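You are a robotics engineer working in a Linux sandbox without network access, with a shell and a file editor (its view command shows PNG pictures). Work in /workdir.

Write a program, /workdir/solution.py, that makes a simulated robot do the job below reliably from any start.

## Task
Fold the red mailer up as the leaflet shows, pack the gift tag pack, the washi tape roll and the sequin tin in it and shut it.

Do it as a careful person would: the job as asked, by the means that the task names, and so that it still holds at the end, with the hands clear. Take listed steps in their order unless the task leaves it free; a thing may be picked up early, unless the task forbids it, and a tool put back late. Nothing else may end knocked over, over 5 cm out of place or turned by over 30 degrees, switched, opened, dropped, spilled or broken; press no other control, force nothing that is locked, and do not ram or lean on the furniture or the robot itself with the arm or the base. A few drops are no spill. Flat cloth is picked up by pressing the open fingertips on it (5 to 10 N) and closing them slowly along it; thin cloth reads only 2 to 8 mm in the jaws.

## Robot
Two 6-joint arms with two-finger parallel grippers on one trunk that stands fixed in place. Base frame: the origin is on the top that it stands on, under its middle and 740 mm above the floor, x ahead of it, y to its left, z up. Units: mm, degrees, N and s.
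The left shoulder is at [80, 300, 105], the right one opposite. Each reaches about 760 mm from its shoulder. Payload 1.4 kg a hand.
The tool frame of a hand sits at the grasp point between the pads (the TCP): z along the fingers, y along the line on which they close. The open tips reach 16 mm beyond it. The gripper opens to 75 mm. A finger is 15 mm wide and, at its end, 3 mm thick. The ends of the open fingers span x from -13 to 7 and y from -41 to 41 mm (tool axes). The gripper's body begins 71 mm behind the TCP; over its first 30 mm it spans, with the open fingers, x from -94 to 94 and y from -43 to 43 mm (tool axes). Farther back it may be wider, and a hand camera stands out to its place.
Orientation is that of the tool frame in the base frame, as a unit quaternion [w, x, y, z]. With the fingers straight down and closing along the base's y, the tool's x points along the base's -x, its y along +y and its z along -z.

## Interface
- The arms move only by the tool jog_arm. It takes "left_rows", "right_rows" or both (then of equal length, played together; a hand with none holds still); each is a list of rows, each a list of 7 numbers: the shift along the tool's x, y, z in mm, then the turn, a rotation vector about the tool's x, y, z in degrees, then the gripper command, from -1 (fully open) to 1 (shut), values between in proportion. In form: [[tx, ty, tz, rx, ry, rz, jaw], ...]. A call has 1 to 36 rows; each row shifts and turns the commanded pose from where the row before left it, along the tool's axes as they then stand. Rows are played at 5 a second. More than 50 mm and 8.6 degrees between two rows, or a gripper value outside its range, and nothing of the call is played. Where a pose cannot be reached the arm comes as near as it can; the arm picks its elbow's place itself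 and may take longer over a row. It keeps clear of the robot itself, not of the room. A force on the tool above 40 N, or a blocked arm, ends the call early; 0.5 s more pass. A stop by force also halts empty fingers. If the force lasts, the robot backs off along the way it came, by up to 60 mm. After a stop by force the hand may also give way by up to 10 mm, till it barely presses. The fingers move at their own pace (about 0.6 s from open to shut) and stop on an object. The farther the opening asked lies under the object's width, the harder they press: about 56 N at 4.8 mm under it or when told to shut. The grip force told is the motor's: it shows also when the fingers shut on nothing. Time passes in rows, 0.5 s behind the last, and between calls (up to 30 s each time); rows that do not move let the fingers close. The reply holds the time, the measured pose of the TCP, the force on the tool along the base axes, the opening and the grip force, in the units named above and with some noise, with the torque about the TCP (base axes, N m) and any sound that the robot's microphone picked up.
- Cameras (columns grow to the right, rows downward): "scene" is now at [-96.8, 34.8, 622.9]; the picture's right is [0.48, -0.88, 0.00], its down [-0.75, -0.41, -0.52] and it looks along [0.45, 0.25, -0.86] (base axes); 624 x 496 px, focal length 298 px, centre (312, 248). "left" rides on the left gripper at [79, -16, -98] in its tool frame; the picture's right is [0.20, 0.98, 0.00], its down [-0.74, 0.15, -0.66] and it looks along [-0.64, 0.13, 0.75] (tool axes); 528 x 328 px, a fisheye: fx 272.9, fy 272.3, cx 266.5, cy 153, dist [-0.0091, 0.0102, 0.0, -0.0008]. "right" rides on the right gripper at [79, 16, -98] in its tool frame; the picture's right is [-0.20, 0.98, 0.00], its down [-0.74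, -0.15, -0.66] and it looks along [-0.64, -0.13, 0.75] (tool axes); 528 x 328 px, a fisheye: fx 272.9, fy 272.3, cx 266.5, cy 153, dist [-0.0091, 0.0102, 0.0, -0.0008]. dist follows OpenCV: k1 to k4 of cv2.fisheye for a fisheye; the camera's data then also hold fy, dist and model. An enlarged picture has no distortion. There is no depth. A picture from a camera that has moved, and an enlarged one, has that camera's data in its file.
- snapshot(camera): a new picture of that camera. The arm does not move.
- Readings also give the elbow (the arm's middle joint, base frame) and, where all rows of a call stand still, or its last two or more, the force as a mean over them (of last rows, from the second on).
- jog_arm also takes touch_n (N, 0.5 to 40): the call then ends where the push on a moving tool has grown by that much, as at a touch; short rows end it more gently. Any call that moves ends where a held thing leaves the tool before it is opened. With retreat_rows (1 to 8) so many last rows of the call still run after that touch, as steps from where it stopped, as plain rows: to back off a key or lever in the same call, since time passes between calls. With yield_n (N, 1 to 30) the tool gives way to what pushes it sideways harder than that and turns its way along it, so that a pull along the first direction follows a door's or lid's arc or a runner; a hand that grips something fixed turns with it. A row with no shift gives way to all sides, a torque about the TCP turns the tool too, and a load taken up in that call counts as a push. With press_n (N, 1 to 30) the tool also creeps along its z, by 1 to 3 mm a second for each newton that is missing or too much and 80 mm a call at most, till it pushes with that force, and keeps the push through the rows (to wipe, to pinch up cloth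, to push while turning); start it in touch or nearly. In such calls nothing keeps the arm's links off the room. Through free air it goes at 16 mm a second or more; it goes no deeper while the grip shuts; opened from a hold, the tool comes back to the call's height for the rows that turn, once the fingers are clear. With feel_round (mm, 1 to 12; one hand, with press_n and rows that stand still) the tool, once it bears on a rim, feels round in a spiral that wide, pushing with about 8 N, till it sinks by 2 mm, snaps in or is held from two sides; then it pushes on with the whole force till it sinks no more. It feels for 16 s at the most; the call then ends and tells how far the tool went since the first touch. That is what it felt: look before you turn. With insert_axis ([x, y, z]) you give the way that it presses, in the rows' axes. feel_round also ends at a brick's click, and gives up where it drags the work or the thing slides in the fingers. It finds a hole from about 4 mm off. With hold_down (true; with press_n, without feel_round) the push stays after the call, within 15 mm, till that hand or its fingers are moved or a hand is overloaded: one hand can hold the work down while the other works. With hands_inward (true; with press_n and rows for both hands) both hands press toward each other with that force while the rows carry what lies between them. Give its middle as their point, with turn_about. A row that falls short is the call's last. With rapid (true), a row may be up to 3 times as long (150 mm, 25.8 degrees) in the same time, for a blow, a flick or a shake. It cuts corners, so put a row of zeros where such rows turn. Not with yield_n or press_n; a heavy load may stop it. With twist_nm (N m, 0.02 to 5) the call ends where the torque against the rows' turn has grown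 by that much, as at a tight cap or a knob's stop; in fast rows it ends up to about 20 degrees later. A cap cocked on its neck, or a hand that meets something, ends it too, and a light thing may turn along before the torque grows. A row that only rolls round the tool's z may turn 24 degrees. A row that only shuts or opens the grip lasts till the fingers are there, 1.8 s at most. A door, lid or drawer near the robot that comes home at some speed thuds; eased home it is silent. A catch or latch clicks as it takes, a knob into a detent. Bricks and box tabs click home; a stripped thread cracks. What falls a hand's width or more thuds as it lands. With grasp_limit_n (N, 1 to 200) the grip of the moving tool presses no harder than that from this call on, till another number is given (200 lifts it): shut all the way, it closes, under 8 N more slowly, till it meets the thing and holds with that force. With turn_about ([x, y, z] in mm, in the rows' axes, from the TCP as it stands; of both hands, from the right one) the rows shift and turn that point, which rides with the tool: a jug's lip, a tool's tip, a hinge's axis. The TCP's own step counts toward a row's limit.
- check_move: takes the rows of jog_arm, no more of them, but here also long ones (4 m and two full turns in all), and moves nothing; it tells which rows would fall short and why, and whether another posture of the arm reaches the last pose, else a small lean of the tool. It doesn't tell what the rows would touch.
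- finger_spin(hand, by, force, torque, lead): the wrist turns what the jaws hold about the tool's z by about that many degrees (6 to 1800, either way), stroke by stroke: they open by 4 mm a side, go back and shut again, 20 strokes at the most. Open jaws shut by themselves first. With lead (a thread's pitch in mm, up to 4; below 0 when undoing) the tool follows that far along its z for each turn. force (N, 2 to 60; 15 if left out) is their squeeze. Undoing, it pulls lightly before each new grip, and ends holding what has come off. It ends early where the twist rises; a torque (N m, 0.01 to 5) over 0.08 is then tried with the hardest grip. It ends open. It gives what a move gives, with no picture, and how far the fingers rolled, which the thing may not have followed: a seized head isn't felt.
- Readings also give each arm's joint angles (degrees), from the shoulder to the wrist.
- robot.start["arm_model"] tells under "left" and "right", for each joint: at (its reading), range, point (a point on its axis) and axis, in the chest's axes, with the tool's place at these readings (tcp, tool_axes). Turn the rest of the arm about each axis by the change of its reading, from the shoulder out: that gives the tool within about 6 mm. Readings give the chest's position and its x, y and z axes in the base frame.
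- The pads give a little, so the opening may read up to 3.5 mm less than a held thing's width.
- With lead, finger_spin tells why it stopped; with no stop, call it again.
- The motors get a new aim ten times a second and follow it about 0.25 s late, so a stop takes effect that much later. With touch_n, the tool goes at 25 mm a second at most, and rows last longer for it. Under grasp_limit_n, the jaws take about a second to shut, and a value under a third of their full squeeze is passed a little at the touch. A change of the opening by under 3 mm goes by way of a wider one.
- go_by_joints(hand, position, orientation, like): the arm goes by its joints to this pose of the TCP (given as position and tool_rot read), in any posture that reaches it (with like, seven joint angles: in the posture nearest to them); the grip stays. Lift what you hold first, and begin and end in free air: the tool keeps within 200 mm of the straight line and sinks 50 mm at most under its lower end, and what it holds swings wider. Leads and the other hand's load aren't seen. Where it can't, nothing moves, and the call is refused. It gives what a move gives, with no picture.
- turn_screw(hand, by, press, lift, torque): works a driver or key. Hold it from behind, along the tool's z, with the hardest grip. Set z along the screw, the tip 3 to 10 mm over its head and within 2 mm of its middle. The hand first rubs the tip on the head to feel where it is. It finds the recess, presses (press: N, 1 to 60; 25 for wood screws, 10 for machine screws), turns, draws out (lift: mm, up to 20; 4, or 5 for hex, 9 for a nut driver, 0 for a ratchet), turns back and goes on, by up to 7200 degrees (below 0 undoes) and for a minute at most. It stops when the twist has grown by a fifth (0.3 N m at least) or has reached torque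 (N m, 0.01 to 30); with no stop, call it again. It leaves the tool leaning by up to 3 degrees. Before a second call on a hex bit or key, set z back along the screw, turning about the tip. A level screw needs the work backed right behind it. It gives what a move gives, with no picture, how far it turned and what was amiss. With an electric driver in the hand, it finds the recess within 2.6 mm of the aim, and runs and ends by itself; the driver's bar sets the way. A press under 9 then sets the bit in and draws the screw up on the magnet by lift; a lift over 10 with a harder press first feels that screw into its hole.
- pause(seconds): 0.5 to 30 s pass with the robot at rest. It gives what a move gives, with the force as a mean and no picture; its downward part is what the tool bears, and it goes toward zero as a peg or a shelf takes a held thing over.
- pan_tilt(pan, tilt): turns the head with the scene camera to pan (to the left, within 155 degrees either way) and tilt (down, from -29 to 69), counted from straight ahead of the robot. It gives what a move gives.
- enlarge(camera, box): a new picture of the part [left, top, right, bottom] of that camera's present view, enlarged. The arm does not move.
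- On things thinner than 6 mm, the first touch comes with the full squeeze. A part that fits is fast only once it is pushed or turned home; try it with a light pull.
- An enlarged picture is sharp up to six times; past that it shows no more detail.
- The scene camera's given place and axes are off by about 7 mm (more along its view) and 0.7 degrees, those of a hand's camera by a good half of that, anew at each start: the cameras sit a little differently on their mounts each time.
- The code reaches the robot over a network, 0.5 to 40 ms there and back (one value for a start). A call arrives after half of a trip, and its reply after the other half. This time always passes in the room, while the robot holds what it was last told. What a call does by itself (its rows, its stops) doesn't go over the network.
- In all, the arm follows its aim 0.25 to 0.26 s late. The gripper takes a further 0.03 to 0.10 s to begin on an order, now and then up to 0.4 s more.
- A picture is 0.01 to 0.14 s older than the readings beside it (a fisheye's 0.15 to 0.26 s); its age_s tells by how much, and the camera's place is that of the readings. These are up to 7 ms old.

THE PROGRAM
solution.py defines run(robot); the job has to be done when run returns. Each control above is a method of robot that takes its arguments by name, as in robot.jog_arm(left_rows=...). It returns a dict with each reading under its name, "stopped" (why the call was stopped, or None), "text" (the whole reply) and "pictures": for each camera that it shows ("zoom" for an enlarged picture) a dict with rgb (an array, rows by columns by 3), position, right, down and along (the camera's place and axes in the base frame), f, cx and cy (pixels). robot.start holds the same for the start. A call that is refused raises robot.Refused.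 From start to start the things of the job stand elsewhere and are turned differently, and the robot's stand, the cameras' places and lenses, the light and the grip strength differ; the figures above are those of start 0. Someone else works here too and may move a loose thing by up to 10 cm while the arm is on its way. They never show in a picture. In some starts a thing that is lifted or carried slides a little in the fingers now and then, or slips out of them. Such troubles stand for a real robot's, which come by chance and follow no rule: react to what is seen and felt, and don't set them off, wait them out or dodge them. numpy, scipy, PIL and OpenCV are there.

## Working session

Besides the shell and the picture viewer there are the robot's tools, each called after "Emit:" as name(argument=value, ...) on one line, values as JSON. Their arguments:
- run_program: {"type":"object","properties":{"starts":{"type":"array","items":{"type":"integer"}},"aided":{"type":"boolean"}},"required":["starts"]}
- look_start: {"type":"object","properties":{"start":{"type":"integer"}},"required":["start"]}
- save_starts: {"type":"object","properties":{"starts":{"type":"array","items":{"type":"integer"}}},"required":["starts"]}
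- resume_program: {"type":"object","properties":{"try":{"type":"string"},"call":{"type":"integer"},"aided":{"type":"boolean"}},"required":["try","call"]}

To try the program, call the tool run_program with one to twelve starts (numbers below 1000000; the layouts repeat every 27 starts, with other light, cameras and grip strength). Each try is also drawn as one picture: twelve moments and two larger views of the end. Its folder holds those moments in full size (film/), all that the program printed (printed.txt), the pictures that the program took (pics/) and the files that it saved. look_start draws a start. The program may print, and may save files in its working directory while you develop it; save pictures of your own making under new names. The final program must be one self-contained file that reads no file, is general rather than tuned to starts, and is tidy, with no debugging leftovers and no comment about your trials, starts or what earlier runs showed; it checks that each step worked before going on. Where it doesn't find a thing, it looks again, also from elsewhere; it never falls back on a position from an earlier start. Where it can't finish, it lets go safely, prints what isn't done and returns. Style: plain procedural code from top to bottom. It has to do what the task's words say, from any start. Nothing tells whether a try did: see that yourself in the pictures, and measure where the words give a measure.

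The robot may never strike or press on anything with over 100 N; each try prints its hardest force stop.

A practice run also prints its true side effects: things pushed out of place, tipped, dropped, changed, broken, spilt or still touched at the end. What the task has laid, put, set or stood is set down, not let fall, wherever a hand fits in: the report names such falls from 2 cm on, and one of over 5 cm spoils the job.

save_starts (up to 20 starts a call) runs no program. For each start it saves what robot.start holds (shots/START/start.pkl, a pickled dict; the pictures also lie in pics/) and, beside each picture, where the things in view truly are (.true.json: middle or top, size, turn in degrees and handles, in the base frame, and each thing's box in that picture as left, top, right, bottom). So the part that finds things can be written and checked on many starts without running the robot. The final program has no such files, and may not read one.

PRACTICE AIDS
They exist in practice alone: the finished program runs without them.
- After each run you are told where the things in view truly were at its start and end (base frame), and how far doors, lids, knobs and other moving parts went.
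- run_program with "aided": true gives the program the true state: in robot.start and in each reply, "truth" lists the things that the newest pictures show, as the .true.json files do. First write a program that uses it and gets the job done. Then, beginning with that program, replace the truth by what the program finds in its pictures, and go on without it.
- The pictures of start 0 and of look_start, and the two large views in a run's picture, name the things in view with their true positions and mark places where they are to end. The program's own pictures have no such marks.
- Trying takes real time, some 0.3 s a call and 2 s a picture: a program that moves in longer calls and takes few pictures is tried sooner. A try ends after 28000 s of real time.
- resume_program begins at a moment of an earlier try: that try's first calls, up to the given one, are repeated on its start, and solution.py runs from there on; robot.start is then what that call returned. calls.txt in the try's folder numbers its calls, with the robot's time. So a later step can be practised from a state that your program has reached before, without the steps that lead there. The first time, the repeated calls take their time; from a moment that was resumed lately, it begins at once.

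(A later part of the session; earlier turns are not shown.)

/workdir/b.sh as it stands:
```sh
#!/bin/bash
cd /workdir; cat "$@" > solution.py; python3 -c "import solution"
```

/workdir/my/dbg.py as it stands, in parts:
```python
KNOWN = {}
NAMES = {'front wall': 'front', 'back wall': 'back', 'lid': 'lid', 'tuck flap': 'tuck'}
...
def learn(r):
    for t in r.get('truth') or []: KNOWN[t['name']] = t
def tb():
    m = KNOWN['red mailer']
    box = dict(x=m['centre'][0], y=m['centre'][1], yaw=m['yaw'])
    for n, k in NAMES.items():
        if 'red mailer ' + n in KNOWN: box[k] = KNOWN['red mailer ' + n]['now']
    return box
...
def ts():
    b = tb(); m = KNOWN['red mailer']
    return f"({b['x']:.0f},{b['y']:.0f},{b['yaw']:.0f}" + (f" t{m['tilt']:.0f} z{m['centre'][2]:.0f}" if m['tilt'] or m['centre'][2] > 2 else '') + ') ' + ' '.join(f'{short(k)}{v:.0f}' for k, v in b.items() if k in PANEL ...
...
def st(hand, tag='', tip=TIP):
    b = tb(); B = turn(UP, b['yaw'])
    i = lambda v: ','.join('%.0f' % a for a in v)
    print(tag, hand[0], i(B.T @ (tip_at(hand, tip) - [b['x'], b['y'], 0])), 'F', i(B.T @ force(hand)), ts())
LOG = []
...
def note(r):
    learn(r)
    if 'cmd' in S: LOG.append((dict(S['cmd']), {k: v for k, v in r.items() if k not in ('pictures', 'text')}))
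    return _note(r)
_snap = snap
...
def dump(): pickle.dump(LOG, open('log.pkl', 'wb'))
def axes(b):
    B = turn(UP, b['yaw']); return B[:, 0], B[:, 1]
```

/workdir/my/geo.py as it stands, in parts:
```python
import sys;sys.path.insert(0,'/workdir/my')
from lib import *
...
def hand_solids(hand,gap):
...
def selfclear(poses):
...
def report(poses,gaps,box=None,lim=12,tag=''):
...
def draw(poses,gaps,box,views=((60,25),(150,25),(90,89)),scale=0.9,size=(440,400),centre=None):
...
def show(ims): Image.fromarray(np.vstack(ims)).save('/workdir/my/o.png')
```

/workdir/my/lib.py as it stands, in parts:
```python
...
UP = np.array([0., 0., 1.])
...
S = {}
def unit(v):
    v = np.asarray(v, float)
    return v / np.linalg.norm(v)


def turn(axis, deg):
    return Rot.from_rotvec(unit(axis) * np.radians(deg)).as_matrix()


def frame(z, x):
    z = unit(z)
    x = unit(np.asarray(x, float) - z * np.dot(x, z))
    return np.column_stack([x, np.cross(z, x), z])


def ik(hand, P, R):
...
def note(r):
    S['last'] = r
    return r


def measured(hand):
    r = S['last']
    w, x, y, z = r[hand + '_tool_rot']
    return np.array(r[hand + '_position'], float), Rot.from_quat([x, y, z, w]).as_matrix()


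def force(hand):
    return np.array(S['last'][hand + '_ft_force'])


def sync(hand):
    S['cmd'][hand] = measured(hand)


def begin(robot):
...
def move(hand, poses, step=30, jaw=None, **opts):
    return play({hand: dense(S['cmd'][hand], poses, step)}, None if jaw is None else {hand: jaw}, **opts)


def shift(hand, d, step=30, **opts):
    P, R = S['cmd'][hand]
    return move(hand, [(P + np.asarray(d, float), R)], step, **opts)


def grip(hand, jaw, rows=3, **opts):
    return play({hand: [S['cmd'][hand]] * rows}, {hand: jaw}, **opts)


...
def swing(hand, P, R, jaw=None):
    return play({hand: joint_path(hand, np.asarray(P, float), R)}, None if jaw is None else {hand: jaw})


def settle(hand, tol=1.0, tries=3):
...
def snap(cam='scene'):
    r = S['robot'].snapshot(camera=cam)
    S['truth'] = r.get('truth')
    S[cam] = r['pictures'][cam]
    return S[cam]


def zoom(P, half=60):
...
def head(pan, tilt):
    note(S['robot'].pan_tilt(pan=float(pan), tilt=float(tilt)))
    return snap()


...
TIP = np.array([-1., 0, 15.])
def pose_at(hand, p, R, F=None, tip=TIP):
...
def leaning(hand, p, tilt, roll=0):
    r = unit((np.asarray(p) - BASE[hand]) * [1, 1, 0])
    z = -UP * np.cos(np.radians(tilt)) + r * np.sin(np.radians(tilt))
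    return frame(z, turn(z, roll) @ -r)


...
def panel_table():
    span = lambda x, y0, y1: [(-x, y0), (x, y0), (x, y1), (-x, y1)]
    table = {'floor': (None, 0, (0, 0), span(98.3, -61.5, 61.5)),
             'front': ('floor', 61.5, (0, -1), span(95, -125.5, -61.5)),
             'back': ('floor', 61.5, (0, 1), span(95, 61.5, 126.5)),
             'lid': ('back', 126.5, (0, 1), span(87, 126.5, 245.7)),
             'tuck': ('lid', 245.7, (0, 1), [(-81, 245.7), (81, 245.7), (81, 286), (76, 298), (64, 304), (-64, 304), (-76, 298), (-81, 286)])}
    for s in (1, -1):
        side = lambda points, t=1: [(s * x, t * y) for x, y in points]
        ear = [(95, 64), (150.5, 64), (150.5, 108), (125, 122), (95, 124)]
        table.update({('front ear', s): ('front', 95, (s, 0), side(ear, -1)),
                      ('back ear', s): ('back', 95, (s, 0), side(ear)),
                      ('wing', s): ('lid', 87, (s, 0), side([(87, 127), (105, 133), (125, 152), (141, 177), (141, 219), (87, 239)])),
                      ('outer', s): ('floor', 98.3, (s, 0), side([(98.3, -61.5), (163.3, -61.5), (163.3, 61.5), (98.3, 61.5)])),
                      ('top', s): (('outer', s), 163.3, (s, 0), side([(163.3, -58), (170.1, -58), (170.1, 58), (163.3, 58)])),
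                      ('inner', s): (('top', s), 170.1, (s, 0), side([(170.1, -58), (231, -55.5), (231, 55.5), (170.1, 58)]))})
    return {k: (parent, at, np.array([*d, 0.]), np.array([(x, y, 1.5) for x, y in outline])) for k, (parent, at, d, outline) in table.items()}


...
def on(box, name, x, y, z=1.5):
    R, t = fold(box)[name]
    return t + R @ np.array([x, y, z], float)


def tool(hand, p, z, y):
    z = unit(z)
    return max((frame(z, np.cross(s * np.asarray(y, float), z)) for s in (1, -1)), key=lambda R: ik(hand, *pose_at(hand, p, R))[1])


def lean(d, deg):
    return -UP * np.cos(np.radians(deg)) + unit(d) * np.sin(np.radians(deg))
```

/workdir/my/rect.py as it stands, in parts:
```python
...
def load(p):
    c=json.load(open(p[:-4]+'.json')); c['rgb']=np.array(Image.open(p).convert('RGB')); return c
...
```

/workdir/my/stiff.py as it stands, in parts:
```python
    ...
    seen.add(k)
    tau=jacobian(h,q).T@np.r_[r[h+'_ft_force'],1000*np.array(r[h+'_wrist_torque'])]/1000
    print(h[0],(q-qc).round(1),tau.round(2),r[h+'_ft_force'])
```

Emit:
resume_program(try="020_start22", call=112, aided=true)

```text
start 22: the program ran to its end; ended at 408 s after 19 calls; force stops 3, the hardest at 40 N; side effects: parcel is still touched; picture: runs/021_start22/film.png
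truly, at the start (base frame, mm): red mailer middle [305.0, 182.0, 2.0], turned 116.0 degrees; gift tag pack middle [425.0, 554.0, 14.0], turned -115.0 degrees; red mailer inside top [302.0, 180.0, 3.0], turned 116.0 degrees; washi tape roll middle [345.0, 596.0, 14.0], turned -118.0 degrees; sequin tin middle [265.0, 638.0, 14.0], turned -118.0 degrees; red mailer right inner wall middle [216.0, 363.0, 2.0], turned to 0.0 degrees (shut 90.0, open 0.0); small kit board middle [345.0, 596.0, 3.0], turned -118.0 degrees; red mailer right wall top middle [231.0, 332.0, 2.0], turned to 0.0 degrees (shut 90.0, open 0.0); red mailer right outer wall middle [247.0, 300.0, 2.0], turned to 0.0 degrees (shut 90.0, open 0.0); red mailer right front ear middle [334.0, 333.0, 2.0], turned to -0.0 degrees (shut 90.0, open 0.0); red mailer left inner wall middle [395.0, 1.0, 2.0], turned to 0.0 degrees (shut 90.0, open 0.0); red mailer right back ear middle [168.0, 251.0, 2.0], turned to 0.0 degrees (shut 90.0, open 0.0); red mailer left wall top middle [379.0, 33.0, 2.0], turned to 0.0 degrees (shut 90.0, open 0.0); red mailer left back ear middle [277.0, 31.0, 2.0], turned to 0.0 degrees (shut 90.0, open 0.0); mailer leaflet middle [-141.0, 314.0, 133.0], turned 86.0 degrees; red mailer right lid wing middle [88.0, 199.0, 2.0], turned to 0.0 degrees (shut 90.0, open 0.0)
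truly, at the end (base frame, mm): red mailer middle [285.0, -24.0, 2.0], turned 31.0 degrees; gift tag pack middle [425.0, 554.0, 14.0], turned -115.0 degrees; red mailer inside top [283.0, -21.0, 3.0], turned 31.0 degrees; washi tape roll middle [345.0, 596.0, 14.0], turned -118.0 degrees; red mailer back wall middle [236.0, 57.0, 2.0], turned to 0.0 degrees (shut 90.0, open 0.0); red mailer front wall middle [316.0, -76.0, 34.0], turned to 92.3 degrees (shut 90.0, open 0.0); red mailer left front ear middle [224.0, -150.0, 33.0], turned to -35.4 degrees (shut 90.0, open 0.0); red mailer lid middle [188.0, 136.0, 2.0], turned to -0.0 degrees (shut 90.0, open 0.0); red mailer left back ear middle [132.0, -8.0, 2.0], turned to 0.2 degrees (shut 90.0, open 0.0); red mailer right outer wall middle [397.0, 44.0, 2.0], turned to 0.0 degrees (shut 90.0, open 0.0); red mailer left outer wall middle [173.0, -92.0, 2.0], turned to 0.1 degrees (shut 90.0, open 0.0); red mailer right front ear middle [425.0, -28.0, 33.0], turned to -35.4 degrees (shut 90.0, open 0.0); red mailer right lid wing middle [283.0, 194.0, 2.0], turned to 0.2 degrees (shut 90.0, open 0.0); red mailer left lid wing middle [93.0, 79.0, 2.0], turned to 0.2 degrees (shut 90.0, open 0.0); red mailer right wall top middle [427.0, 62.0, 2.0], turned to -0.0 degrees (shut 90.0, open 0.0); red mailer left wall top middle [142.0, -110.0, 2.0], turned to -0.0 degrees (shut 90.0, open 0.0)
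truly, parts that move: red mailer right inner wall turns from 90 (shut) to 0 (open) degrees: 0 at the start, 0 to 0 on the way, -0 at the end; red mailer right wall top turns from 90 (shut) to 0 (open) degrees: 0 at the start, 0 to 0 on the way, -0 at the end; red mailer right outer wall turns from 90 (shut) to 0 (open) degrees: 0 at the start, 0 to 0.1 on the way, 0 at the end; red mailer right front ear turns from 90 (shut) to 0 (open) degrees: -0 at the start, -70.5 to -0 on the way, -35.4 at the end; red mailer left inner wall turns from 90 (shut) to 0 (open) degrees: 0 at the start, 0 to 0.1 on the way, 0.1 at the end; red mailer right back ear turns from 90 (shut) to 0 (open) degrees: 0 at the start, 0 to 0.2 on the way, 0.2 at the end; red mailer left wall top turns from 90 (shut) to 0 (open) degrees: 0 at the start, 0 to 0 on the way, -0 at the end; red mailer left back ear turns from 90 (shut) to 0 (open) degrees: 0 at the start, 0 to 0.2 on the way, 0.2 at the end
STOP stopped in row 8 (left hand): the force on the tool passed its limit at 40 N (the readings are from after the stop); the commanded pose is now the measured one []
 l 7,53,5 F -0,1,2 (273,-3,34) F75 fe+-1 fe--1
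STOP stopped in row 10 (left hand): the force on the tool passed its limit at 40 N (the readings are from after the stop); the commanded pose is now the measured one []
push6 r -36,-128,13 F -1,1,-1 (280,-13,34) F74 fe+-1 fe--1
30s r -34,-128,14 F -1,1,1 (280,-13,34) F74 fe+-1 fe--1
rel r -37,-122,14 F -1,2,-0 (281,-15,34) F75 fe+-1 fe--1
STOP stopped in row 18 (left hand): the force on the tool passed its limit at 40 N (the readings are from after the stop); the commanded pose is now the measured one []
push14 r -36,-31,45 F -1,-0,2 (284,-20,33) F129
1s r -36,-31,45 F -1,-1,0 (284,-20,33) F129
rel r -36,-115,16 F -1,1,1 (284,-20,33) F75
push14 r -41,-16,39 F 3,-8,8 (285,-21,32) F144 fe+-18 fe--18
30s r -41,-13,36 F 2,-7,8 (285,-22,32) F147 fe+-28 fe--28
rel r -33,-112,16 F -2,0,-1 (285,-22,32) F88 fe+-13 fe--13
push26 r -51,-3,30 F 4,-6,9 (285,-24,31) F156 fe+-61 fe--61
1s r -52,-1,28 F 4,-6,8 (285,-24,31) F159 fe+-70 fe--70
rel r -30,-110,15 F -1,1,1 (285,-24,31) F92 fe+-35 fe--35
```

```bash
cd /workdir; tail -1 runs/021_start22/calls.txt; cat >> my/lib.py <<'E'


def tip_of(hand, tip=TIP):
    P, R = measured(hand)
    return P + R @ tip


def press(hand, p, R, newtons):
    move(hand, [pose_at(hand, p + 12 * UP, R)], step=20)
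    settle(hand, tries=1)
    move(hand, [pose_at(hand, p, R), pose_at(hand, p, R, -4 * UP)], step=8)
    p = tip_of(hand)
    move(hand, [pose_at(hand, p, R, -newtons * UP)], step=12)
    S['held', hand] = p, R


def unpress(hand, rise=40):
    p, R = tip_of(hand), S['held', hand][1]
    move(hand, [pose_at(hand, p, R), pose_at(hand, p + rise * UP, R)], step=15)
E
cat > my/e8.py <<'E'
def run(robot):
    begin(robot); snap(); 
    b=tb(); ex,ey=axes(b); C=on(b,'floor',0,0,0)
    shift('left',100*UP,step=10); sync('left')
    shift('right',100*UP); sync('right')
    h=C+20*ey-20*ex+3*UP
    Rl=leaning('left',h,42)
    move('left',[pose_at('left',h+40*UP,Rl)])
    press('left',h,Rl,14); st('left','hold')
    R=frame(lean(ey,10),-ex)
    def pt(a,r=40,z=38):
        bb=dict(b); bb['front ear',1]=a; bb['front']=90
        return pose_at('right',on(bb,('front ear',1),95+r,-61.5-z,-4),R)
    P,_=pt(-60)
    swing('right',P+70*UP,R); move('right',[pt(-60)]); settle('right'); st('right','start')
    for a,T in [(90,0.5),(90,30),(90,30),(130,0.5),(165,0.5),(190,0.5)]:
        move('right',[pt(x) for x in range(-45,a+1,15)]+[pt(a)],step=10); st('right',f'push{a}')
        note(robot.pause(seconds=T)); st('right',f'{T}s')
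        move('right',[pt(x) for x in range(a,-46,-15)],step=10); st('right','rel')
    st('left','hold')
    snap(); zoom(C-60*ey+30*UP,80); dump()
E
./b.sh my/lib.py my/dbg.py my/e8.py
```

```text
131 408.3 s enlarge
```

Emit:
resume_program(try="021_start22", call=131, aided=true)

```text
start 22: the program ran to its end; ended at 527 s after 33 calls; force stops 3, the hardest at 40 N; side effects: parcel is still touched; parcel right front ear is still touched; picture: runs/022_start22/film.png
truly, at the start (base frame, mm): red mailer middle [305.0, 182.0, 2.0], turned 116.0 degrees; gift tag pack middle [425.0, 554.0, 14.0], turned -115.0 degrees; red mailer inside top [302.0, 180.0, 3.0], turned 116.0 degrees; washi tape roll middle [345.0, 596.0, 14.0], turned -118.0 degrees; sequin tin middle [265.0, 638.0, 14.0], turned -118.0 degrees; red mailer right inner wall middle [216.0, 363.0, 2.0], turned to 0.0 degrees (shut 90.0, open 0.0); small kit board middle [345.0, 596.0, 3.0], turned -118.0 degrees; red mailer right wall top middle [231.0, 332.0, 2.0], turned to 0.0 degrees (shut 90.0, open 0.0); red mailer right outer wall middle [247.0, 300.0, 2.0], turned to 0.0 degrees (shut 90.0, open 0.0); red mailer right front ear middle [334.0, 333.0, 2.0], turned to -0.0 degrees (shut 90.0, open 0.0); red mailer left inner wall middle [395.0, 1.0, 2.0], turned to 0.0 degrees (shut 90.0, open 0.0); red mailer right back ear middle [168.0, 251.0, 2.0], turned to 0.0 degrees (shut 90.0, open 0.0); red mailer left wall top middle [379.0, 33.0, 2.0], turned to 0.0 degrees (shut 90.0, open 0.0); red mailer left back ear middle [277.0, 31.0, 2.0], turned to 0.0 degrees (shut 90.0, open 0.0); mailer leaflet middle [-141.0, 314.0, 133.0], turned 86.0 degrees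; red mailer right lid wing middle [88.0, 199.0, 2.0], turned to 0.0 degrees (shut 90.0, open 0.0)
truly, at the end (base frame, mm): red mailer middle [272.0, -6.0, 2.0], turned 31.0 degrees; gift tag pack middle [425.0, 554.0, 14.0], turned -115.0 degrees; red mailer inside top [270.0, -2.0, 3.0], turned 31.0 degrees; washi tape roll middle [345.0, 596.0, 14.0], turned -118.0 degrees; red mailer right front ear middle [405.0, 11.0, 32.0], turned to -2.9 degrees (shut 90.0, open 0.0); red mailer front wall middle [299.0, -51.0, 33.0], turned to 105.8 degrees (shut 90.0, open 0.0); red mailer right outer wall middle [384.0, 62.0, 2.0], turned to 0.0 degrees (shut 90.0, open 0.0); red mailer back wall middle [223.0, 75.0, 2.0], turned to 0.0 degrees (shut 90.0, open 0.0); red mailer right wall top middle [415.0, 80.0, 2.0], turned to -0.0 degrees (shut 90.0, open 0.0); red mailer left outer wall middle [160.0, -73.0, 2.0], turned to 0.0 degrees (shut 90.0, open 0.0); red mailer right inner wall middle [445.0, 99.0, 2.0], turned to -0.0 degrees (shut 90.0, open 0.0); red mailer left front ear middle [206.0, -125.0, 36.0], turned to -35.2 degrees (shut 90.0, open 0.0); red mailer left back ear middle [119.0, 10.0, 2.0], turned to 0.2 degrees (shut 90.0, open 0.0); red mailer left wall top middle [129.0, -92.0, 2.0], turned to -0.1 degrees (shut 90.0, open 0.0); red mailer right back ear middle [329.0, 137.0, 2.0], turned to 0.1 degrees (shut 90.0, open 0.0); red mailer left inner wall middle [99.0, -110.0, 2.0], turned to 0.0 degrees (shut 90.0, open 0.0)
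truly, parts that move: red mailer right inner wall turns from 90 (shut) to 0 (open) degrees: 0 at the start, 0 to 0 on the way, -0 at the end; red mailer right wall top turns from 90 (shut) to 0 (open) degrees: 0 at the start, 0 to 0 on the way, -0 at the end; red mailer right outer wall turns from 90 (shut) to 0 (open) degrees: 0 at the start, 0 to 0.1 on the way, 0 at the end; red mailer right front ear turns from 90 (shut) to 0 (open) degrees: -0 at the start, -70.5 to -0 on the way, -2.9 at the end; red mailer left inner wall turns from 90 (shut) to 0 (open) degrees: 0 at the start, 0 to 0.1 on the way, 0 at the end; red mailer right back ear turns from 90 (shut) to 0 (open) degrees: 0 at the start, 0 to 0.2 on the way, 0.1 at the end; red mailer left wall top turns from 90 (shut) to 0 (open) degrees: 0 at the start, -0.1 to 0 on the way, -0.1 at the end; red mailer left back ear turns from 90 (shut) to 0 (open) degrees: 0 at the start, 0 to 0.2 on the way, 0.2 at the end
ht 17 26 (array([34.7, 69.2, 13.8, 96.4, 10. ,  3.7]), np.float64(-20.901791999111964))
STOP None [('right hand out of reach, approached as far as the arm can', 'row 13 (row 13: joint 4 at its end (1 is at the shoulder); short by 7.0 mm and 0.0 degrees)')]
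rel r 119,-54,43 F -0,0,0 (272,-6,31) F102 fe+-3 fe--35
UNREACH right 14 30 (array([34.7, 69.2, 13.8, 96.4, 10. ,  3.7]), np.float64(-20.901791999111964))
STOP None [('right hand out of reach, approached as far as the arm can', 'row 8 (row 8: joint 4 at its end (1 is at the shoulder); short by 6.0 mm and 0.0 degrees)')]
push130 r 122,-112,30 F 2,0,1 (272,-6,31) F92 fe+-16 fe--35
0.5s r 122,-112,30 F 4,-0,1 (272,-6,31) F92 fe+-16 fe--35
UNREACH right 23 30 (array([34.3, 69.2, 13.8, 96.4, 10. ,  3.3]), np.float64(-21.02347782462749))
STOP None [('right hand out of reach, approached as far as the arm can', 'row 18 (row 18: joint 4 at its end (1 is at the shoulder); short by 8.0 mm and 0.0 degrees)')]
rel r 119,-52,45 F -2,-1,0 (272,-6,31) F105 fe+-3 fe--35
UNREACH right 14 36 (array([34.7, 69.2, 13.8, 96.4, 10. ,  3.7]), np.float64(-20.901791999111964))
STOP None [('right hand out of reach, approached as far as the arm can', 'row 8 (row 8: joint 4 at its end (1 is at the shoulder); short by 6.0 mm and 0.0 degrees)')]
push165 r 121,-115,40 F 0,0,0 (272,-6,31) F92 fe+-15 fe--35
0.5s r 121,-115,40 F -1,0,1 (272,-6,31) F92 fe+-15 fe--35
UNREACH right 27 36 (array([34.7, 69.2, 13.8, 96.4, 10. ,  3.7]), np.float64(-20.901791999111964))
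STOP None [('right hand out of reach, approached as far as the arm can', 'row 23 (row 23: joint 4 at its end (1 is at the shoulder); short by 6.0 mm and 0.0 degrees)')]
rel r 114,-54,39 F -4,-1,-0 (272,-6,31) F106 fe+-2 fe--35
UNREACH right 14 38 (array([34.7, 69.2, 13.8, 96.4, 10. ,  3.7]), np.float64(-20.901791999111964))
STOP None [('right hand out of reach, approached as far as the arm can', 'row 8 (row 8: joint 4 at its end (1 is at the shoulder); short by 7.0 mm and 0.0 degrees)')]
push190 r 124,-114,35 F -2,-0,-0 (272,-6,31) F92 fe+-15 fe--35
0.5s r 124,-114,35 F -2,-0,-1 (272,-6,31) F92 fe+-15 fe--35
UNREACH right 31 38 (array([34.3, 69.2, 13.8, 96.4, 10. ,  3.3]), np.float64(-21.02347782462749))
STOP None [('right hand out of reach, approached as far as the arm can', 'row 26 (row 26: joint 4 at its end (1 is at the shoulder); short by 6.0 mm and 0.0 degrees)')]
rel r 115,-53,43 F -4,-1,0 (272,-6,31) F106 fe+-3 fe--35
hold l -17,-1,2 F -0,2,17 (272,-6,31) F106 fe+-3 fe--35
```

```bash
cd /workdir; cat > my/dry.py <<'E'
import sys,pickle,json;sys.path.insert(0,'/workdir/my');sys.path.insert(0,'/workdir')
import geo,numpy as np
import solution as M
from scipy.spatial.transform import Rotation as Rot
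box=eval(sys.argv[1])
raw=M.pose_at; seen=set()
def warn(k,msg):
    if k not in seen: seen.add(k); print('!!',msg)
def where():
    f=sys._getframe(); 
    while f and f.f_code.co_name not in('run',): f=f.f_back
    return f.f_lineno if f else 0
def pose_at(hand,p,R,F=None,tip=M.TIP):
    if F is not None:
        q,sl=M.ik(hand,*raw(hand,p,R,F,tip))
        if sl<1: warn(('L',where(),hand),f'line {where()} loaded {hand} q={np.round(q)} slack {sl:.0f}')
    return raw(hand,p,R,None,tip)
M.pose_at=pose_at
class Mock:
    Refused=RuntimeError
    def __init__(s):
        s.pose={h:(np.array([397.,sg*295,115]),np.diag([-1.,1,-1])) for h,sg in(('left',1),('right',-1))}; s.gap={h:75 for h in s.pose}; s.rows=0; s.calls=0
        s.start=s.reply()
    def reply(s):
        r={'stopped':None,'text':'','pictures':{k:dict(rgb=np.zeros((496,624,3),'u1'),position=np.array([-97,0,620.]),right=np.array([0,-1.,0]),down=np.array([-.86,0,-.5]),along=np.array([.5,0,-.86]),f=298,cx=312,cy=248) for k in('scene','zoom','left','right')}}
        for h,(P,R) in s.pose.items():
            x,y,z,w=Rot.from_matrix(R).as_quat()
            r.update({h+'_position':P,h+'_tool_rot':[w,x,y,z],h+'_ft_force':[0,0,0.],h+'_wrist_torque':[0,0,0.],h+'_width':s.gap[h],h+'_finger_force':0})
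        r['truth']=[dict(name='red mailer',centre=[box['x'],box['y'],2],yaw=box['yaw'],tilt=0)]+[dict(name='red mailer '+n,now=box.get(k,0)) for n,k in M.NAMES.items()]
        return r
    def jog_arm(s,**k):
        rows={h:k[h+'_rows'] for h in s.pose if h+'_rows' in k}; s.calls+=1
        for i in range(len(list(rows.values())[0])):
            s.rows+=1
            for h in rows:
                r=rows[h][i]; P,R=s.pose[h]; s.pose[h]=P+R@r[:3],R@Rot.from_rotvec(r[3:6],degrees=True).as_matrix(); s.gap[h]=37.5*(1-r[6])
                if np.linalg.norm(r[:3])>50 or np.linalg.norm(r[3:6])>8.6: warn(('row',where()),f'line {where()} row too long')
                P,R=s.pose[h]
                for n,V in geo.hand_solids(h,s.gap[h]).items():
                    z=(P+V@R.T)[:,2].min()
                    if z<(5 if not n.startswith('fing') else -8): warn((n,where(),h),f'line {where()} {h} {n} z={z:.0f}')
            n,d=geo.selfclear(s.pose)
            if d<8: warn((n,where()),f'line {where()} self {n} {d}')
        return s.reply()
    def __getattr__(s,n): return lambda **k:s.reply()
rob=Mock()
def expect(show=False,tag='',**k):
    for n,v in k.items(): box[eval(n.replace('_p',"',1)").replace('_m',"',-1)").replace('fe',"('front ear").replace('be',"('back ear").replace('outer',"('outer").replace('inner',"('inner").replace('top',"('top").replace('wing',"('wing")) if n[-2:] in('_p','_m') else n]=v
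    M.note(rob.reply())
    geo.report(rob.pose,rob.gap,box,tag=tag)
    if show: IMS.append(geo.draw(rob.pose,rob.gap,box))
IMS=[]
M.expect=expect; M.st=lambda *a,**k:None; M.dump=lambda:None
M.run(rob); print('calls',rob.calls,'rows',rob.rows)
if IMS: geo.show(IMS)
E
cat >> my/dbg.py <<'E'
def expect(*a, **k): pass
_play = play
def play(paths, jaws=None, **opts):
    r = _play(paths, jaws, **opts)
    if S.get('strict') and (r['stopped'] or [k for k in r if 'reach' in k]) and 'touch_n' not in opts:
        st('left'); st('right'); snap(); dump(); raise SystemExit
    return r
E
cat > my/e9.py <<'E'
def run(robot):
    begin(robot); S['strict']=1; head(10,60)
    b=tb(); ex,ey=axes(b)
    for (x,y),N,d in [((0,0),3,(0,-60)),((0,0),8,(40,-60)),((0,0),14,(0,-50)),((-130,0),4,(-40,0)),((-130,0),8,(40,0))]:
        b=tb(); p=on(b,'floor',x,y,3); d=np.array([*d,0.])
        h='left' if p[1]>-80 else 'right'
        R=leaning(h,p,15)
        swing(h,*pose_at(h,p+50*UP,R),jaw=1)
        press(h,p,R,N); st(h,f'N{N}'); p0=tip_of(h); c0=on(tb(),'floor',x,y)
        for k in (0.5,1):
            move(h,[pose_at(h,p0+d*k,R,-N*UP+0.45*N*unit(d))],step=8)
            print('   tip',tip_of(h)-p0,'card',(on(tb(),'floor',x,y)-c0)[:2],'F',force(h),tb()['yaw'])
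        unpress(h); print('   end',(on(tb(),'floor',x,y)-c0)[:2])
        if h=='left' and x==0 and N==14: swing('left',np.array([300,300,110.]),leaning('left',[300,300,0],10))
    dump()
E
./b.sh my/lib.py my/dbg.py my/e9.py; python3 my/dry.py "dict(x=210,y=154,yaw=111)"; python3 my/dry.py "dict(x=250,y=-10,yaw=111)"
```

```text
   tip [  0. -30.   0.] card [0. 0.] F [0. 0. 0.] 111
   tip [  0. -60.   0.] card [0. 0.] F [0. 0. 0.] 111
   end [0. 0.]
   tip [ 20. -30.   0.] card [0. 0.] F [0. 0. 0.] 111
   tip [ 40. -60.   0.] card [0. 0.] F [0. 0. 0.] 111
   end [0. 0.]
   tip [  0. -25.   0.] card [0. 0.] F [0. 0. 0.] 111
   tip [  0. -50.   0.] card [0. 0.] F [0. 0. 0.] 111
   end [0. 0.]
   tip [-20.  -0.  -0.] card [0. 0.] F [0. 0. 0.] 111
   tip [-40.  -0.  -0.] card [0. 0.] F [0. 0. 0.] 111
   end [0. 0.]
   tip [20. -0. -0.] card [0. 0.] F [0. 0. 0.] 111
   tip [40. -0. -0.] card [0. 0.] F [0. 0. 0.] 111
   end [0. 0.]
calls 36 rows 126
   tip [  0. -30.   0.] card [0. 0.] F [0. 0. 0.] 111
   tip [  0. -60.   0.] card [0. 0.] F [0. 0. 0.] 111
   end [0. 0.]
   tip [ 20. -30.   0.] card [0. 0.] F [0. 0. 0.] 111
   tip [ 40. -60.   0.] card [0. 0.] F [0. 0. 0.] 111
   end [0. 0.]
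   tip [  0. -25.   0.] card [0. 0.] F [0. 0. 0.] 111
   tip [  0. -50.   0.] card [0. 0.] F [0. 0. 0.] 111
   end [0. 0.]
   tip [-20.   0.   0.] card [0. 0.] F [0. 0. 0.] 111
   tip [-40.   0.   0.] card [0. 0.] F [0. 0. 0.] 111
   end [0. 0.]
   tip [20.  0. -0.] card [0. 0.] F [0. 0. 0.] 111
   tip [40.  0. -0.] card [0. 0.] F [0. 0. 0.] 111
   end [0. 0.]
calls 36 rows 126
```

Emit:
run_program(starts=[0], aided=true)

```text
start 0: the program ran to its end; ended at 56 s after 42 calls; force stops 0; side effects: none; picture: runs/023_start0/film.png
truly, at the start (base frame, mm): red mailer middle [210.0, 154.0, 2.0], turned 111.0 degrees; gift tag pack middle [198.0, 640.0, 14.0], turned 37.0 degrees; red mailer inside top [206.0, 153.0, 3.0], turned 111.0 degrees; washi tape roll middle [248.0, 565.0, 14.0], turned 34.0 degrees; sequin tin middle [299.0, 491.0, 14.0], turned 34.0 degrees; red mailer right front ear middle [252.0, 302.0, 2.0], turned to -0.0 degrees (shut 90.0, open 0.0); red mailer front wall middle [297.0, 188.0, 2.0], turned to 0.0 degrees (shut 90.0, open 0.0); red mailer left front ear middle [340.0, 73.0, 2.0], turned to -0.0 degrees (shut 90.0, open 0.0); red mailer right outer wall middle [163.0, 276.0, 2.0], turned to 0.0 degrees (shut 90.0, open 0.0); red mailer right wall top middle [150.0, 310.0, 2.0], turned to 0.0 degrees (shut 90.0, open 0.0); red mailer right inner wall middle [137.0, 343.0, 2.0], turned to 0.0 degrees (shut 90.0, open 0.0); red mailer left inner wall middle [282.0, -35.0, 2.0], turned to 0.0 degrees (shut 90.0, open 0.0); red mailer left outer wall middle [257.0, 32.0, 2.0], turned to 0.0 degrees (shut 90.0, open 0.0); small kit board middle [248.0, 565.0, 3.0], turned 34.0 degrees; red mailer left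 wall top middle [269.0, -2.0, 2.0], turned to 0.0 degrees (shut 90.0, open 0.0); red mailer right back ear middle [79.0, 235.0, 2.0], turned to 0.0 degrees (shut 90.0, open 0.0)
truly, at the end (base frame, mm): red mailer middle [208.0, 124.0, 2.0], turned 109.0 degrees; gift tag pack middle [198.0, 640.0, 14.0], turned 37.0 degrees; red mailer inside top [204.0, 122.0, 3.0], turned 109.0 degrees; washi tape roll middle [248.0, 565.0, 14.0], turned 34.0 degrees; sequin tin middle [299.0, 491.0, 14.0], turned 34.0 degrees; red mailer left outer wall middle [250.0, 0.0, 2.0], turned to -0.0 degrees (shut 90.0, open 0.0); red mailer left wall top middle [261.0, -34.0, 2.0], turned to 0.2 degrees (shut 90.0, open 0.0); red mailer left inner wall middle [273.0, -68.0, 2.0], turned to 0.0 degrees (shut 90.0, open 0.0); red mailer left front ear middle [335.0, 37.0, 2.0], turned to 0.0 degrees (shut 90.0, open 0.0); red mailer left back ear middle [159.0, -22.0, 2.0], turned to 0.0 degrees (shut 90.0, open 0.0); red mailer front wall middle [297.0, 154.0, 2.0], turned to 0.1 degrees (shut 90.0, open 0.0); red mailer back wall middle [119.0, 93.0, 2.0], turned to 0.0 degrees (shut 90.0, open 0.0); red mailer left lid wing middle [66.0, -42.0, 2.0], turned to 0.0 degrees (shut 90.0, open 0.0); red mailer lid middle [31.0, 64.0, 2.0], turned to 0.0 degrees (shut 90.0, open 0.0); red mailer right outer wall middle [166.0, 248.0, 2.0], turned to 0.0 degrees (shut 90.0, open 0.0); red mailer right front ear middle [256.0, 269.0, 2.0], turned to 0.0 degrees (shut 90.0, open 0.0)
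truly, parts that move: red mailer right front ear turns from 90 (shut) to 0 (open) degrees: -0 at the start, -0 to -0 on the way, 0 at the end; red mailer front wall turns from 90 (shut) to 0 (open) degrees: 0 at the start, 0 to 0.1 on the way, 0.1 at the end; red mailer left front ear turns from 90 (shut) to 0 (open) degrees: -0 at the start, -0 to -0 on the way, 0 at the end; red mailer right outer wall turns from 90 (shut) to 0 (open) degrees: 0 at the start, 0 to 0.1 on the way, 0 at the end; red mailer right wall top turns from 90 (shut) to 0 (open) degrees: 0 at the start, 0 to 0 on the way, -0 at the end; red mailer right inner wall turns from 90 (shut) to 0 (open) degrees: 0 at the start, 0 to 0 on the way, 0 at the end; red mailer left inner wall turns from 90 (shut) to 0 (open) degrees: 0 at the start, 0 to 0 on the way, 0 at the end; red mailer left outer wall turns from 90 (shut) to 0 (open) degrees: 0 at the start, 0 to 0.6 on the way, -0 at the end
N3 l 1,0,5 F 0,1,8 (210,154,111) 
   tip [-1.2 -8.  -0. ] card [-1. -4.] F [0.5 5.7 8.9] 111.0
   tip [ -2.7 -29.4   0.1] card [ -1. -19.] F [0.4 6.  6.5] 110.0
   end [ -1. -20.]
N8 l 1,0,5 F -0,1,14 (209,134,110) 
   tip [ 0.1 -3.1 -0.5] card [0. 0.] F [-3.8  7.8 20.1] 110.0
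   tip [ 2.4 -7.1 -1.5] card [ 2. -3.] F [-4.8  8.4 15.9] 110.0
   end [ 2. -3.]
N14 l 2,-0,5 F -2,1,19 (211,131,110) 
   tip [-1.4 -4.1 -0.1] card [0. 0.] F [-1.  10.4 22.2] 110.0
   tip [ -2.2 -10.9  -0.5] card [-1. -5.] F [-0.8 11.7 22.3] 110.0
   end [-1. -5.]
N4 l -130,0,7 F 1,-0,8 (210,126,110) 
   tip [-10.8  -1.3   0.2] card [-8.1 -1.8] F [3.6 0.  8.8] 109.0
   tip [-26.3  -3.2   0.6] card [-21.3  -3.5] F [ 4.1 -1.4  6.6] 108.0
   end [-21.3  -3.5]
N8 l -129,2,7 F -1,-0,11 (193,124,108) 
   tip [ 6.3  0.9 -0.6] card [3. 0.] F [-5.7  2.2 11.4] 108.0
   tip [22.4  0.9 -0.7] card [17.2 -0.3] F [-5.8  1.4 10.1] 109.0
   end [17.2  0.7]
```

```bash
cd /workdir; tail -1 runs/022_start22/calls.txt; cat > my/ops.py <<'E'


SIDE = {'left': 1, 'right': -1}
OTHER = {'left': 'right', 'right': 'left'}


def jaw_for(gap):
    return 1 - gap / 37.5


def home(hand):
    p = np.array([290., SIDE[hand] * 300, 120])
    return pose_at(hand, p, leaning(hand, p, 15))


def axes(box):
    B = turn(UP, box['yaw'])
    return B[:, 0], B[:, 1]


def back_off(hand, by=70):
    P, R = S['cmd'][hand]
    move(hand, [(P - by * R[:, 2], R)])


def reach(hand, p, R, jaw, by=70, tip=TIP):
    swing(hand, *pose_at(hand, p - by * R[:, 2], R, tip=tip), jaw=jaw)
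    settle(hand, tries=1)


def carry(hand, box, goal):
    ex, ey = axes(box)
    p = on(box, 'front', 0, -90)
    z = unit(p - on(box, 'front', 0, -120))
    R = tool(hand, p, z, ey)
    p = p + 20 * R[:, 0]
    reach(hand, p, R, jaw_for(50))
    move(hand, [pose_at(hand, p, R)], step=20)
    grip(hand, 1)
    st(hand, 'gripped')
    C0, C1 = np.array([box['x'], box['y'], 0]), np.array([goal[0], goal[1], 0])
    path = []
    for t in np.linspace(0, 1, 11):
        Q = turn(UP, t * (goal[2] - box['yaw']))
        path.append(pose_at(hand, C0 + t * (C1 - C0) + Q @ (p - C0) + 8 * UP, Q @ R))
    move(hand, path, step=20)
    settle(hand, tries=1)
    shift(hand, -6 * UP)
    grip(hand, jaw_for(50))
    back_off(hand)
    st(hand, 'carried')


def edge_lift(hand, edge, inward, newtons, radius, deg, gap=40, tilt=10):
    R = tool(hand, edge, lean(inward, tilt), inward)
    pad = TIP - np.sign(R[:, 1] @ inward) * np.array([0, gap / 2, 0])
    at = lambda p, F=None: pose_at(hand, p, R, F, pad)
    start = edge * [1, 1, 0] - 10 * inward
    reach(hand, start + 12 * UP, R, jaw_for(gap), 50, pad)
    move(hand, [at(start + 12 * UP)])
    settle(hand, tries=1)
    move(hand, [at(start), at(start, -2 * UP)], step=6)
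    low = tip_of(hand, pad)[2]
    st(hand, 'down', pad)
    p = edge * [1, 1, 0] + low * UP
    move(hand, [at(p, -1.5 * UP + 2 * inward), at(p, -1.5 * UP + newtons * inward)], step=8)
    st(hand, 'push', pad)
    p = tip_of(hand, pad)
    for a in np.radians(np.linspace(0, deg, 4)[1:]):
        along, across = inward * np.cos(a) - UP * np.sin(a), inward * np.sin(a) + UP * np.cos(a)
        move(hand, [at(p + radius * (inward - along), newtons * along + 0.3 * newtons * across)], step=8)
        st(hand, 'rise', pad)
    move(hand, [at(tip_of(hand, pad) - 25 * inward)], step=15)
    st(hand, 'set', pad)
E
cat > my/e10.py <<'E'
def run(robot):
    begin(robot); snap()
    move('right',[(S['cmd']['right'][0]+[10,-30,50],S['cmd']['right'][1])]); swing('right',*home('right'))
    shift('left',[0,0,60],step=10); shift('left',[0,0,60]); sync('left'); swing('left',*home('left')); settle('left'); settle('right')
    S['strict']=1; snap(); print(ts())
    carry('right',tb(),(265,-115,0)); expect(x=265,y=-115,yaw=0)
    snap(); b=tb(); ex,ey=axes(b)
    h=on(b,'floor',10,5,3); R=tool('right',h,lean(ey,12),ey)
    reach('right',h+12*UP,R,1,80); press('right',h,R,10); st('right','hold')
    edge_lift('left',on(b,'tuck',20,304),-ey,6,110,36)
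    expect(1,'lift')
    st('right','hold'); snap(); dump()
E
./b.sh my/lib.py my/dbg.py my/ops.py my/e10.py; python3 my/dry.py "dict(x=272,y=-6,yaw=31,front=92)"
```

```text
164 526.8 s enlarge
UNREACH right 1 2 (array([-3.7, 29.4, 58.2, 92.4,  0. , -3.7]), np.float64(-4.424655424851466))
UNREACH right 0 11 (array([-3.3, 25.4, 63.3, 89.9,  0. , -3.3]), np.float64(-1.94424210091465))
UNREACH left 5 6 (array([-0.8, 27.1, 59.3, 93.6,  0. , -0.8]), np.float64(-5.617831723985205))
UNREACH left 1 2 (array([ -0.8,  44.3,  13.8, 122. ,   0. ,  -0.8]), np.float64(-33.96599318095471))
UNREACH left 0 20 (array([ -0.7,  41.3,  18.8, 119.1,   0. ,  -0.7]), np.float64(-31.12469896498436))
(272,-6,31) F92
 | l q=[  0 -15 114  65   0   0] sl=23 |  | r q=[ 30  -1 108  75  -2  30] sl=13 |  | self l.cam-upper 74
lift | l q=[-20   3 112  62  -9 -20] sl=26 |  | r q=[ 31  10 120  44  10  31] sl=44 | body/front 11 | self l.cam-upper 115
calls 24 rows 107
```

Emit:
resume_program(try="022_start22", call=164, aided=true)

```text
start 22: the program ran to its end; ended at 573 s after 40 calls; force stops 0; side effects: parcel is still touched; picture: runs/024_start22/film.png
truly, at the start (base frame, mm): red mailer middle [305.0, 182.0, 2.0], turned 116.0 degrees; gift tag pack middle [425.0, 554.0, 14.0], turned -115.0 degrees; red mailer inside top [302.0, 180.0, 3.0], turned 116.0 degrees; washi tape roll middle [345.0, 596.0, 14.0], turned -118.0 degrees; sequin tin middle [265.0, 638.0, 14.0], turned -118.0 degrees; red mailer right inner wall middle [216.0, 363.0, 2.0], turned to 0.0 degrees (shut 90.0, open 0.0); small kit board middle [345.0, 596.0, 3.0], turned -118.0 degrees; red mailer right wall top middle [231.0, 332.0, 2.0], turned to 0.0 degrees (shut 90.0, open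 0.0); red mailer right outer wall middle [247.0, 300.0, 2.0], turned to 0.0 degrees (shut 90.0, open 0.0); red mailer right front ear middle [334.0, 333.0, 2.0], turned to -0.0 degrees (shut 90.0, open 0.0); red mailer left inner wall middle [395.0, 1.0, 2.0], turned to 0.0 degrees (shut 90.0, open 0.0); red mailer right back ear middle [168.0, 251.0, 2.0], turned to 0.0 degrees (shut 90.0, open 0.0); red mailer left wall top middle [379.0, 33.0, 2.0], turned to 0.0 degrees (shut 90.0, open 0.0); red mailer left back ear middle [277.0, 31.0, 2.0], turned to 0.0 degrees (shut 90.0, open 0.0); mailer leaflet middle [-141.0, 314.0, 133.0], turned 86.0 degrees; red mailer right lid wing middle [88.0, 199.0, 2.0], turned to 0.0 degrees (shut 90.0, open 0.0)
truly, at the end (base frame, mm): red mailer middle [268.0, -120.0, 2.0], turned -3.0 degrees; gift tag pack middle [425.0, 554.0, 14.0], turned -115.0 degrees; red mailer inside top [268.0, -116.0, 3.0], turned -3.0 degrees; sequin tin middle [265.0, 638.0, 14.0], turned -118.0 degrees; red mailer front wall middle [264.0, -180.0, 34.0], turned to 92.4 degrees (shut 90.0, open 0.0); red mailer tuck flap middle [283.0, 155.0, 2.0], turned to 0.8 degrees (shut 90.0, open 0.0); red mailer back wall middle [273.0, -26.0, 2.0], turned to 0.2 degrees (shut 90.0, open 0.0); red mailer right outer wall middle [398.0, -128.0, 2.0], turned to 0.3 degrees (shut 90.0, open 0.0); red mailer right front ear middle [385.0, -194.0, 33.0], turned to -15.0 degrees (shut 90.0, open 0.0); red mailer lid middle [278.0, 66.0, 2.0], turned to -0.3 degrees (shut 90.0, open 0.0); red mailer left outer wall middle [137.0, -113.0, 2.0], turned to 0.1 degrees (shut 90.0, open 0.0); red mailer right back ear middle [395.0, -35.0, 2.0], turned to 0.3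 degrees (shut 90.0, open 0.0); red mailer left front ear middle [146.0, -189.0, 33.0], turned to -35.1 degrees (shut 90.0, open 0.0); red mailer right wall top middle [434.0, -130.0, 2.0], turned to 0.0 degrees (shut 90.0, open 0.0); red mailer left back ear middle [151.0, -21.0, 2.0], turned to 0.2 degrees (shut 90.0, open 0.0); red mailer right lid wing middle [389.0, 60.0, 2.0], turned to 0.5 degrees (shut 90.0, open 0.0)
truly, parts that move: red mailer right inner wall turns from 90 (shut) to 0 (open) degrees: 0 at the start, 0 to 0 on the way, 0 at the end; red mailer right wall top turns from 90 (shut) to 0 (open) degrees: 0 at the start, 0 to 0 on the way, 0 at the end; red mailer right outer wall turns from 90 (shut) to 0 (open) degrees: 0 at the start, 0 to 0.3 on the way, 0.3 at the end; red mailer right front ear turns from 90 (shut) to 0 (open) degrees: -0 at the start, -35.4 to -0 on the way, -15 at the end; red mailer left inner wall turns from 90 (shut) to 0 (open) degrees: 0 at the start, 0 to 0.1 on the way, 0 at the end; red mailer right back ear turns from 90 (shut) to 0 (open) degrees: 0 at the start, 0 to 0.3 on the way, 0.3 at the end; red mailer left wall top turns from 90 (shut) to 0 (open) degrees: 0 at the start, -0.1 to 0 on the way, -0 at the end; red mailer left back ear turns from 90 (shut) to 0 (open) degrees: 0 at the start, 0 to 0.2 on the way, 0.2 at the end
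UNREACH right 1 2 (array([ 34.3,  62.6,  13.8, 103.1,  10.1,   3.2]), np.float64(-17.579505880595505))
STOP None [('right hand out of reach, approached as far as the arm can', 'row 1 (row 1: joint 4 at its end (1 is at the shoulder); short by 21.0 mm and 0.0 degrees)')]
(258,16,31) F92 fe+-15 fe--35
gripped r -19,-57,35 F -1,-1,1 (262,15,28) F93 fe+-15 fe--35
carried r -21,-58,98 F 1,-1,-2 (268,-120,-3) F92 fe+-15 fe--35
hold r 10,4,3 F -0,-2,13 (268,-120,-3) F92 fe+-15 fe--35
down l 19,313,1 F -0,-0,4 (268,-120,-3) F92 fe+-15 fe--35
push l 19,305,1 F 0,7,2 (268,-120,-3) F92 fe+-15 fe--35
rise l 19,304,17 F -0,6,-2 (268,-120,-3) F92 B2 L2 fe+-15 fe--35
rise l 19,302,36 F -0,8,-1 (268,-120,-3) F92 B4 L5 fe+-15 fe--35
rise l 19,298,54 F 1,8,-0 (268,-120,-3) F92 B5 L9 T3 fe+-15 fe--35
set l 17,321,50 F 1,0,-1 (268,-120,-3) F92 fe+-15 fe--35
hold r 10,4,3 F 2,-2,13 (268,-120,-3) F92 fe+-15 fe--35
```

```bash
cd /workdir; cat > my/state.py <<'E'
import sys,glob,pickle,numpy as np
d=glob.glob(f'/workdir/runs/{sys.argv[1]}*')[0]
calls=[l.split() for l in open(d+'/calls.txt') if l[0].isdigit()]
L=pickle.load(open(d+'/log.pkl','rb'))
if len(sys.argv)==2:
    for e in L:
        if e.get('tags'): 
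            n=[c[0] for c in calls if abs(float(c[1])-e['clock'])<0.11]; print(n[-1] if n else '?',*e['tags'],end='; ')
    print(); sys.exit()
t=float([c for c in calls if c[0]==sys.argv[2]][0][1])
e=[e for e in L if e['clock']<t+0.11][-1]
print('import base64; STATE=pickle.loads(base64.b64decode(%r))'%__import__('base64').b64encode(pickle.dumps((e['S'],e['known']))))
E
python3 - <<'E'
s=open('/workdir/my/dbg.py').read()
s=s.replace("""    if 'cmd' in S: LOG.append((dict(S['cmd']), {k: v for k, v in r.items() if k not in ('pictures', 'text')}))
""","""    if 'cmd' in S: LOG.append(dict(clock=r.get('clock', 0), known=dict(KNOWN), r={k: v for k, v in r.items() if k not in ('pictures', 'text', 'truth')},
                                   S=copy.deepcopy({k: v for k, v in S.items() if k not in ('robot', 'last', 'scene', 'left', 'right', 'truth', 'strict')})))
""")
s='import copy\nSTATE=None\n'+s
s=s.replace("    print(tag, hand[0],","    mark(tag)\n    print(tag, hand[0],")
s+='''def mark(tag):
    if LOG and tag:
        LOG[-1].setdefault('tags', []).append(tag)
        LOG[-1]['S'] = copy.deepcopy({k: v for k, v in S.items() if k not in ('robot', 'last', 'scene', 'left', 'right', 'truth', 'strict')})
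_begin = begin
def begin(robot):
    _begin(robot); S['strict'] = 1
    if STATE: S.update(STATE[0]); KNOWN.update(STATE[1])
    learn(robot.start)
'''
open('/workdir/my/dbg.py','w').write(s)
s=open('/workdir/my/dry.py').read()
s=s.replace("        s.start=s.reply()","        if M.STATE: s.pose=dict(M.STATE[0]['cmd']); s.gap={h:37.5*(1-j) for h,j in M.STATE[0]['jaw'].items()}\n        s.start=s.reply()")
s=s.replace("box=eval(sys.argv[1])","if M.STATE: M.KNOWN.update(M.STATE[1])\nbox=eval(sys.argv[1]) if len(sys.argv)>1 else M.tb()")
s=s.replace("        s.start=s.reply()","        for k in [k for k in (M.STATE[0] if M.STATE else []) if k[0]=='held' and M.STATE[0][k]]: s.pose[k[1]]=M.STATE[0]['cmd'][k[1]]=raw(k[1],*M.STATE[0][k])\n        s.start=s.reply()")
open('/workdir/my/dry.py','w').write(s)
s=open('/workdir/my/lib.py').read()
s=s.replace("    p, R = tip_of(hand), S['held', hand][1]\n","    p, R = tip_of(hand), S.pop(('held', hand))[1]\n")
open('/workdir/my/lib.py','w').write(s)
E
cat > r.sh <<'E'
#!/bin/bash
# r.sh exp [run call]: build an experiment, optionally from a saved state, and dry-run it
cd /workdir; if [ -n "$2" ]; then python3 my/state.py $2 $3 > /tmp/state.py; else echo > /tmp/state.py; fi
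./b.sh my/lib.py my/dbg.py /tmp/state.py my/ops.py my/$1.py; [ -n "$2" ] && python3 my/dry.py
E
chmod +x r.sh; sed -n '165,204p' runs/024_start22/calls.txt | tr '\n' ';'
```

```text
165 526.9 s snapshot;166 527.6 s jog_arm;167 531.3 s jog_arm;168 533.0 s jog_arm;169 534.0 s jog_arm;170 536.7 s jog_arm;171 537.6 s jog_arm;172 538.5 s jog_arm;173 539.4 s jog_arm;174 540.4 s jog_arm;175 541.3 s jog_arm;176 542.2 s jog_arm;177 542.2 s snapshot;178 544.5 s jog_arm;179 545.4 s jog_arm;180 546.8 s jog_arm;181 548.1 s jog_arm;182 550.8 s jog_arm;183 551.7 s jog_arm;184 552.4 s jog_arm;185 554.0 s jog_arm;186 555.1 s jog_arm;187 555.1 s snapshot;188 556.0 s jog_arm;189 556.9 s jog_arm;190 558.2 s jog_arm;191 559.1 s jog_arm;192 560.5 s jog_arm;193 561.4 s jog_arm;194 562.7 s jog_arm;195 563.6 s jog_arm;196 564.6 s jog_arm;197 565.5 s jog_arm;198 566.6 s jog_arm;199 568.3 s jog_arm;200 569.6 s jog_arm;201 570.8 s jog_arm;202 571.9 s jog_arm;203 573.4 s jog_arm;204 573.4 s snapshot;
```

```bash
cd /workdir; cat >> my/ops.py <<'E'


def raise_back(box, worker):
    holder, m = OTHER[worker], SIDE[worker]
    ex, ey = axes(box)
    h = on(box, 'floor', 25 * m, 0, 3)
    R = tool(holder, h, lean(ey, 14), ey)
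    reach(holder, h + 12 * UP, R, 1, 80)
    press(holder, h, R, 10)
    st(holder, 'hold')
    edge_lift(worker, on(box, 'tuck', 45 * m, 304), -ey, 4.5, 243, 36)
    crease = on(box, 'floor', 45 * m, 61.5, 0)
    spot = lambda r, a: crease + r * (ey * np.cos(np.radians(a)) + UP * np.sin(np.radians(a)))
    x = tool(worker, spot(260, 5), lean(-ey, 50), UP)[:, 0]
    at = lambda r, a, tilt, F=None: pose_at(worker, spot(r, a), frame(lean(-ey, tilt), x), F)
    swing(worker, *at(265, 22, 45), jaw=1)
    move(worker, [at(265, 6, 50), at(220, 7, 50)], step=15)
    st(worker, 'under')
    move(worker, [at(220, a, 50 + a / 2) for a in range(15, 56, 10)], step=20)
    st(worker, 'up'); expect(1, 'up', back=55)
    move(worker, [at(r, a, t) for r, a, t in [(190, 65, 75), (160, 75, 75), (140, 85, 70), (125, 95, 65), (120, 105, 60), (120, 115, 55)]], step=15)
    st(worker, 'over'); expect(1, 'over', back=112)
    note(S['robot'].pause(seconds=30)); st(worker, '30s')
    move(worker, [at(r, a, t) for r, a, t in [(125, 95, 65), (140, 75, 75), (190, 50, 75), (265, 35, 60)]], step=25)
    st(worker, 'free'); expect(0, 'free', back=56)
E
cat > my/e11.py <<'E'
def run(robot):
    begin(robot); snap()
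    raise_back(tb(),'left')
    snap(); dump()
E
./r.sh e11; python3 my/dry.py "dict(x=268,y=-120,yaw=-3,front=92)"
```

```text
up | l q=[-11   5 118  25 -75 -33] sl=13 | fing+1/tuck -1, fing-1/tuck -1 | r q=[ 26  11 119  43  12  30] sl=45 | rack/front 12, body/front 11 | self l.cam-upper 144
!! line 449 self l.fing-r.body -1
over | l q=[-41  21 101  16 -40 -54] sl=48 | fing+1/lid -1, fing-1/lid -1 | r q=[ 26  11 119  43  12  30] sl=45 | rack/front 12, rack/lid 9, rack/wing+1 9, body/front 11, body/lid 1, body/wing+1 1, motor/lid 2, motor/tuck -1, motor/wing+1 10, cam/lid 8, wrist/lid 5, wrist/tuck -0, m5/lid 6, m5/tuck -0 | self l.fing-r.body -22
free | l q=[  2  13 101  74 -60  10] sl=14 |  | r q=[ 26  11 119  43  12  30] sl=45 | rack/front 12, body/front 11 | self l.cam-upper 97
calls 17 rows 103
```

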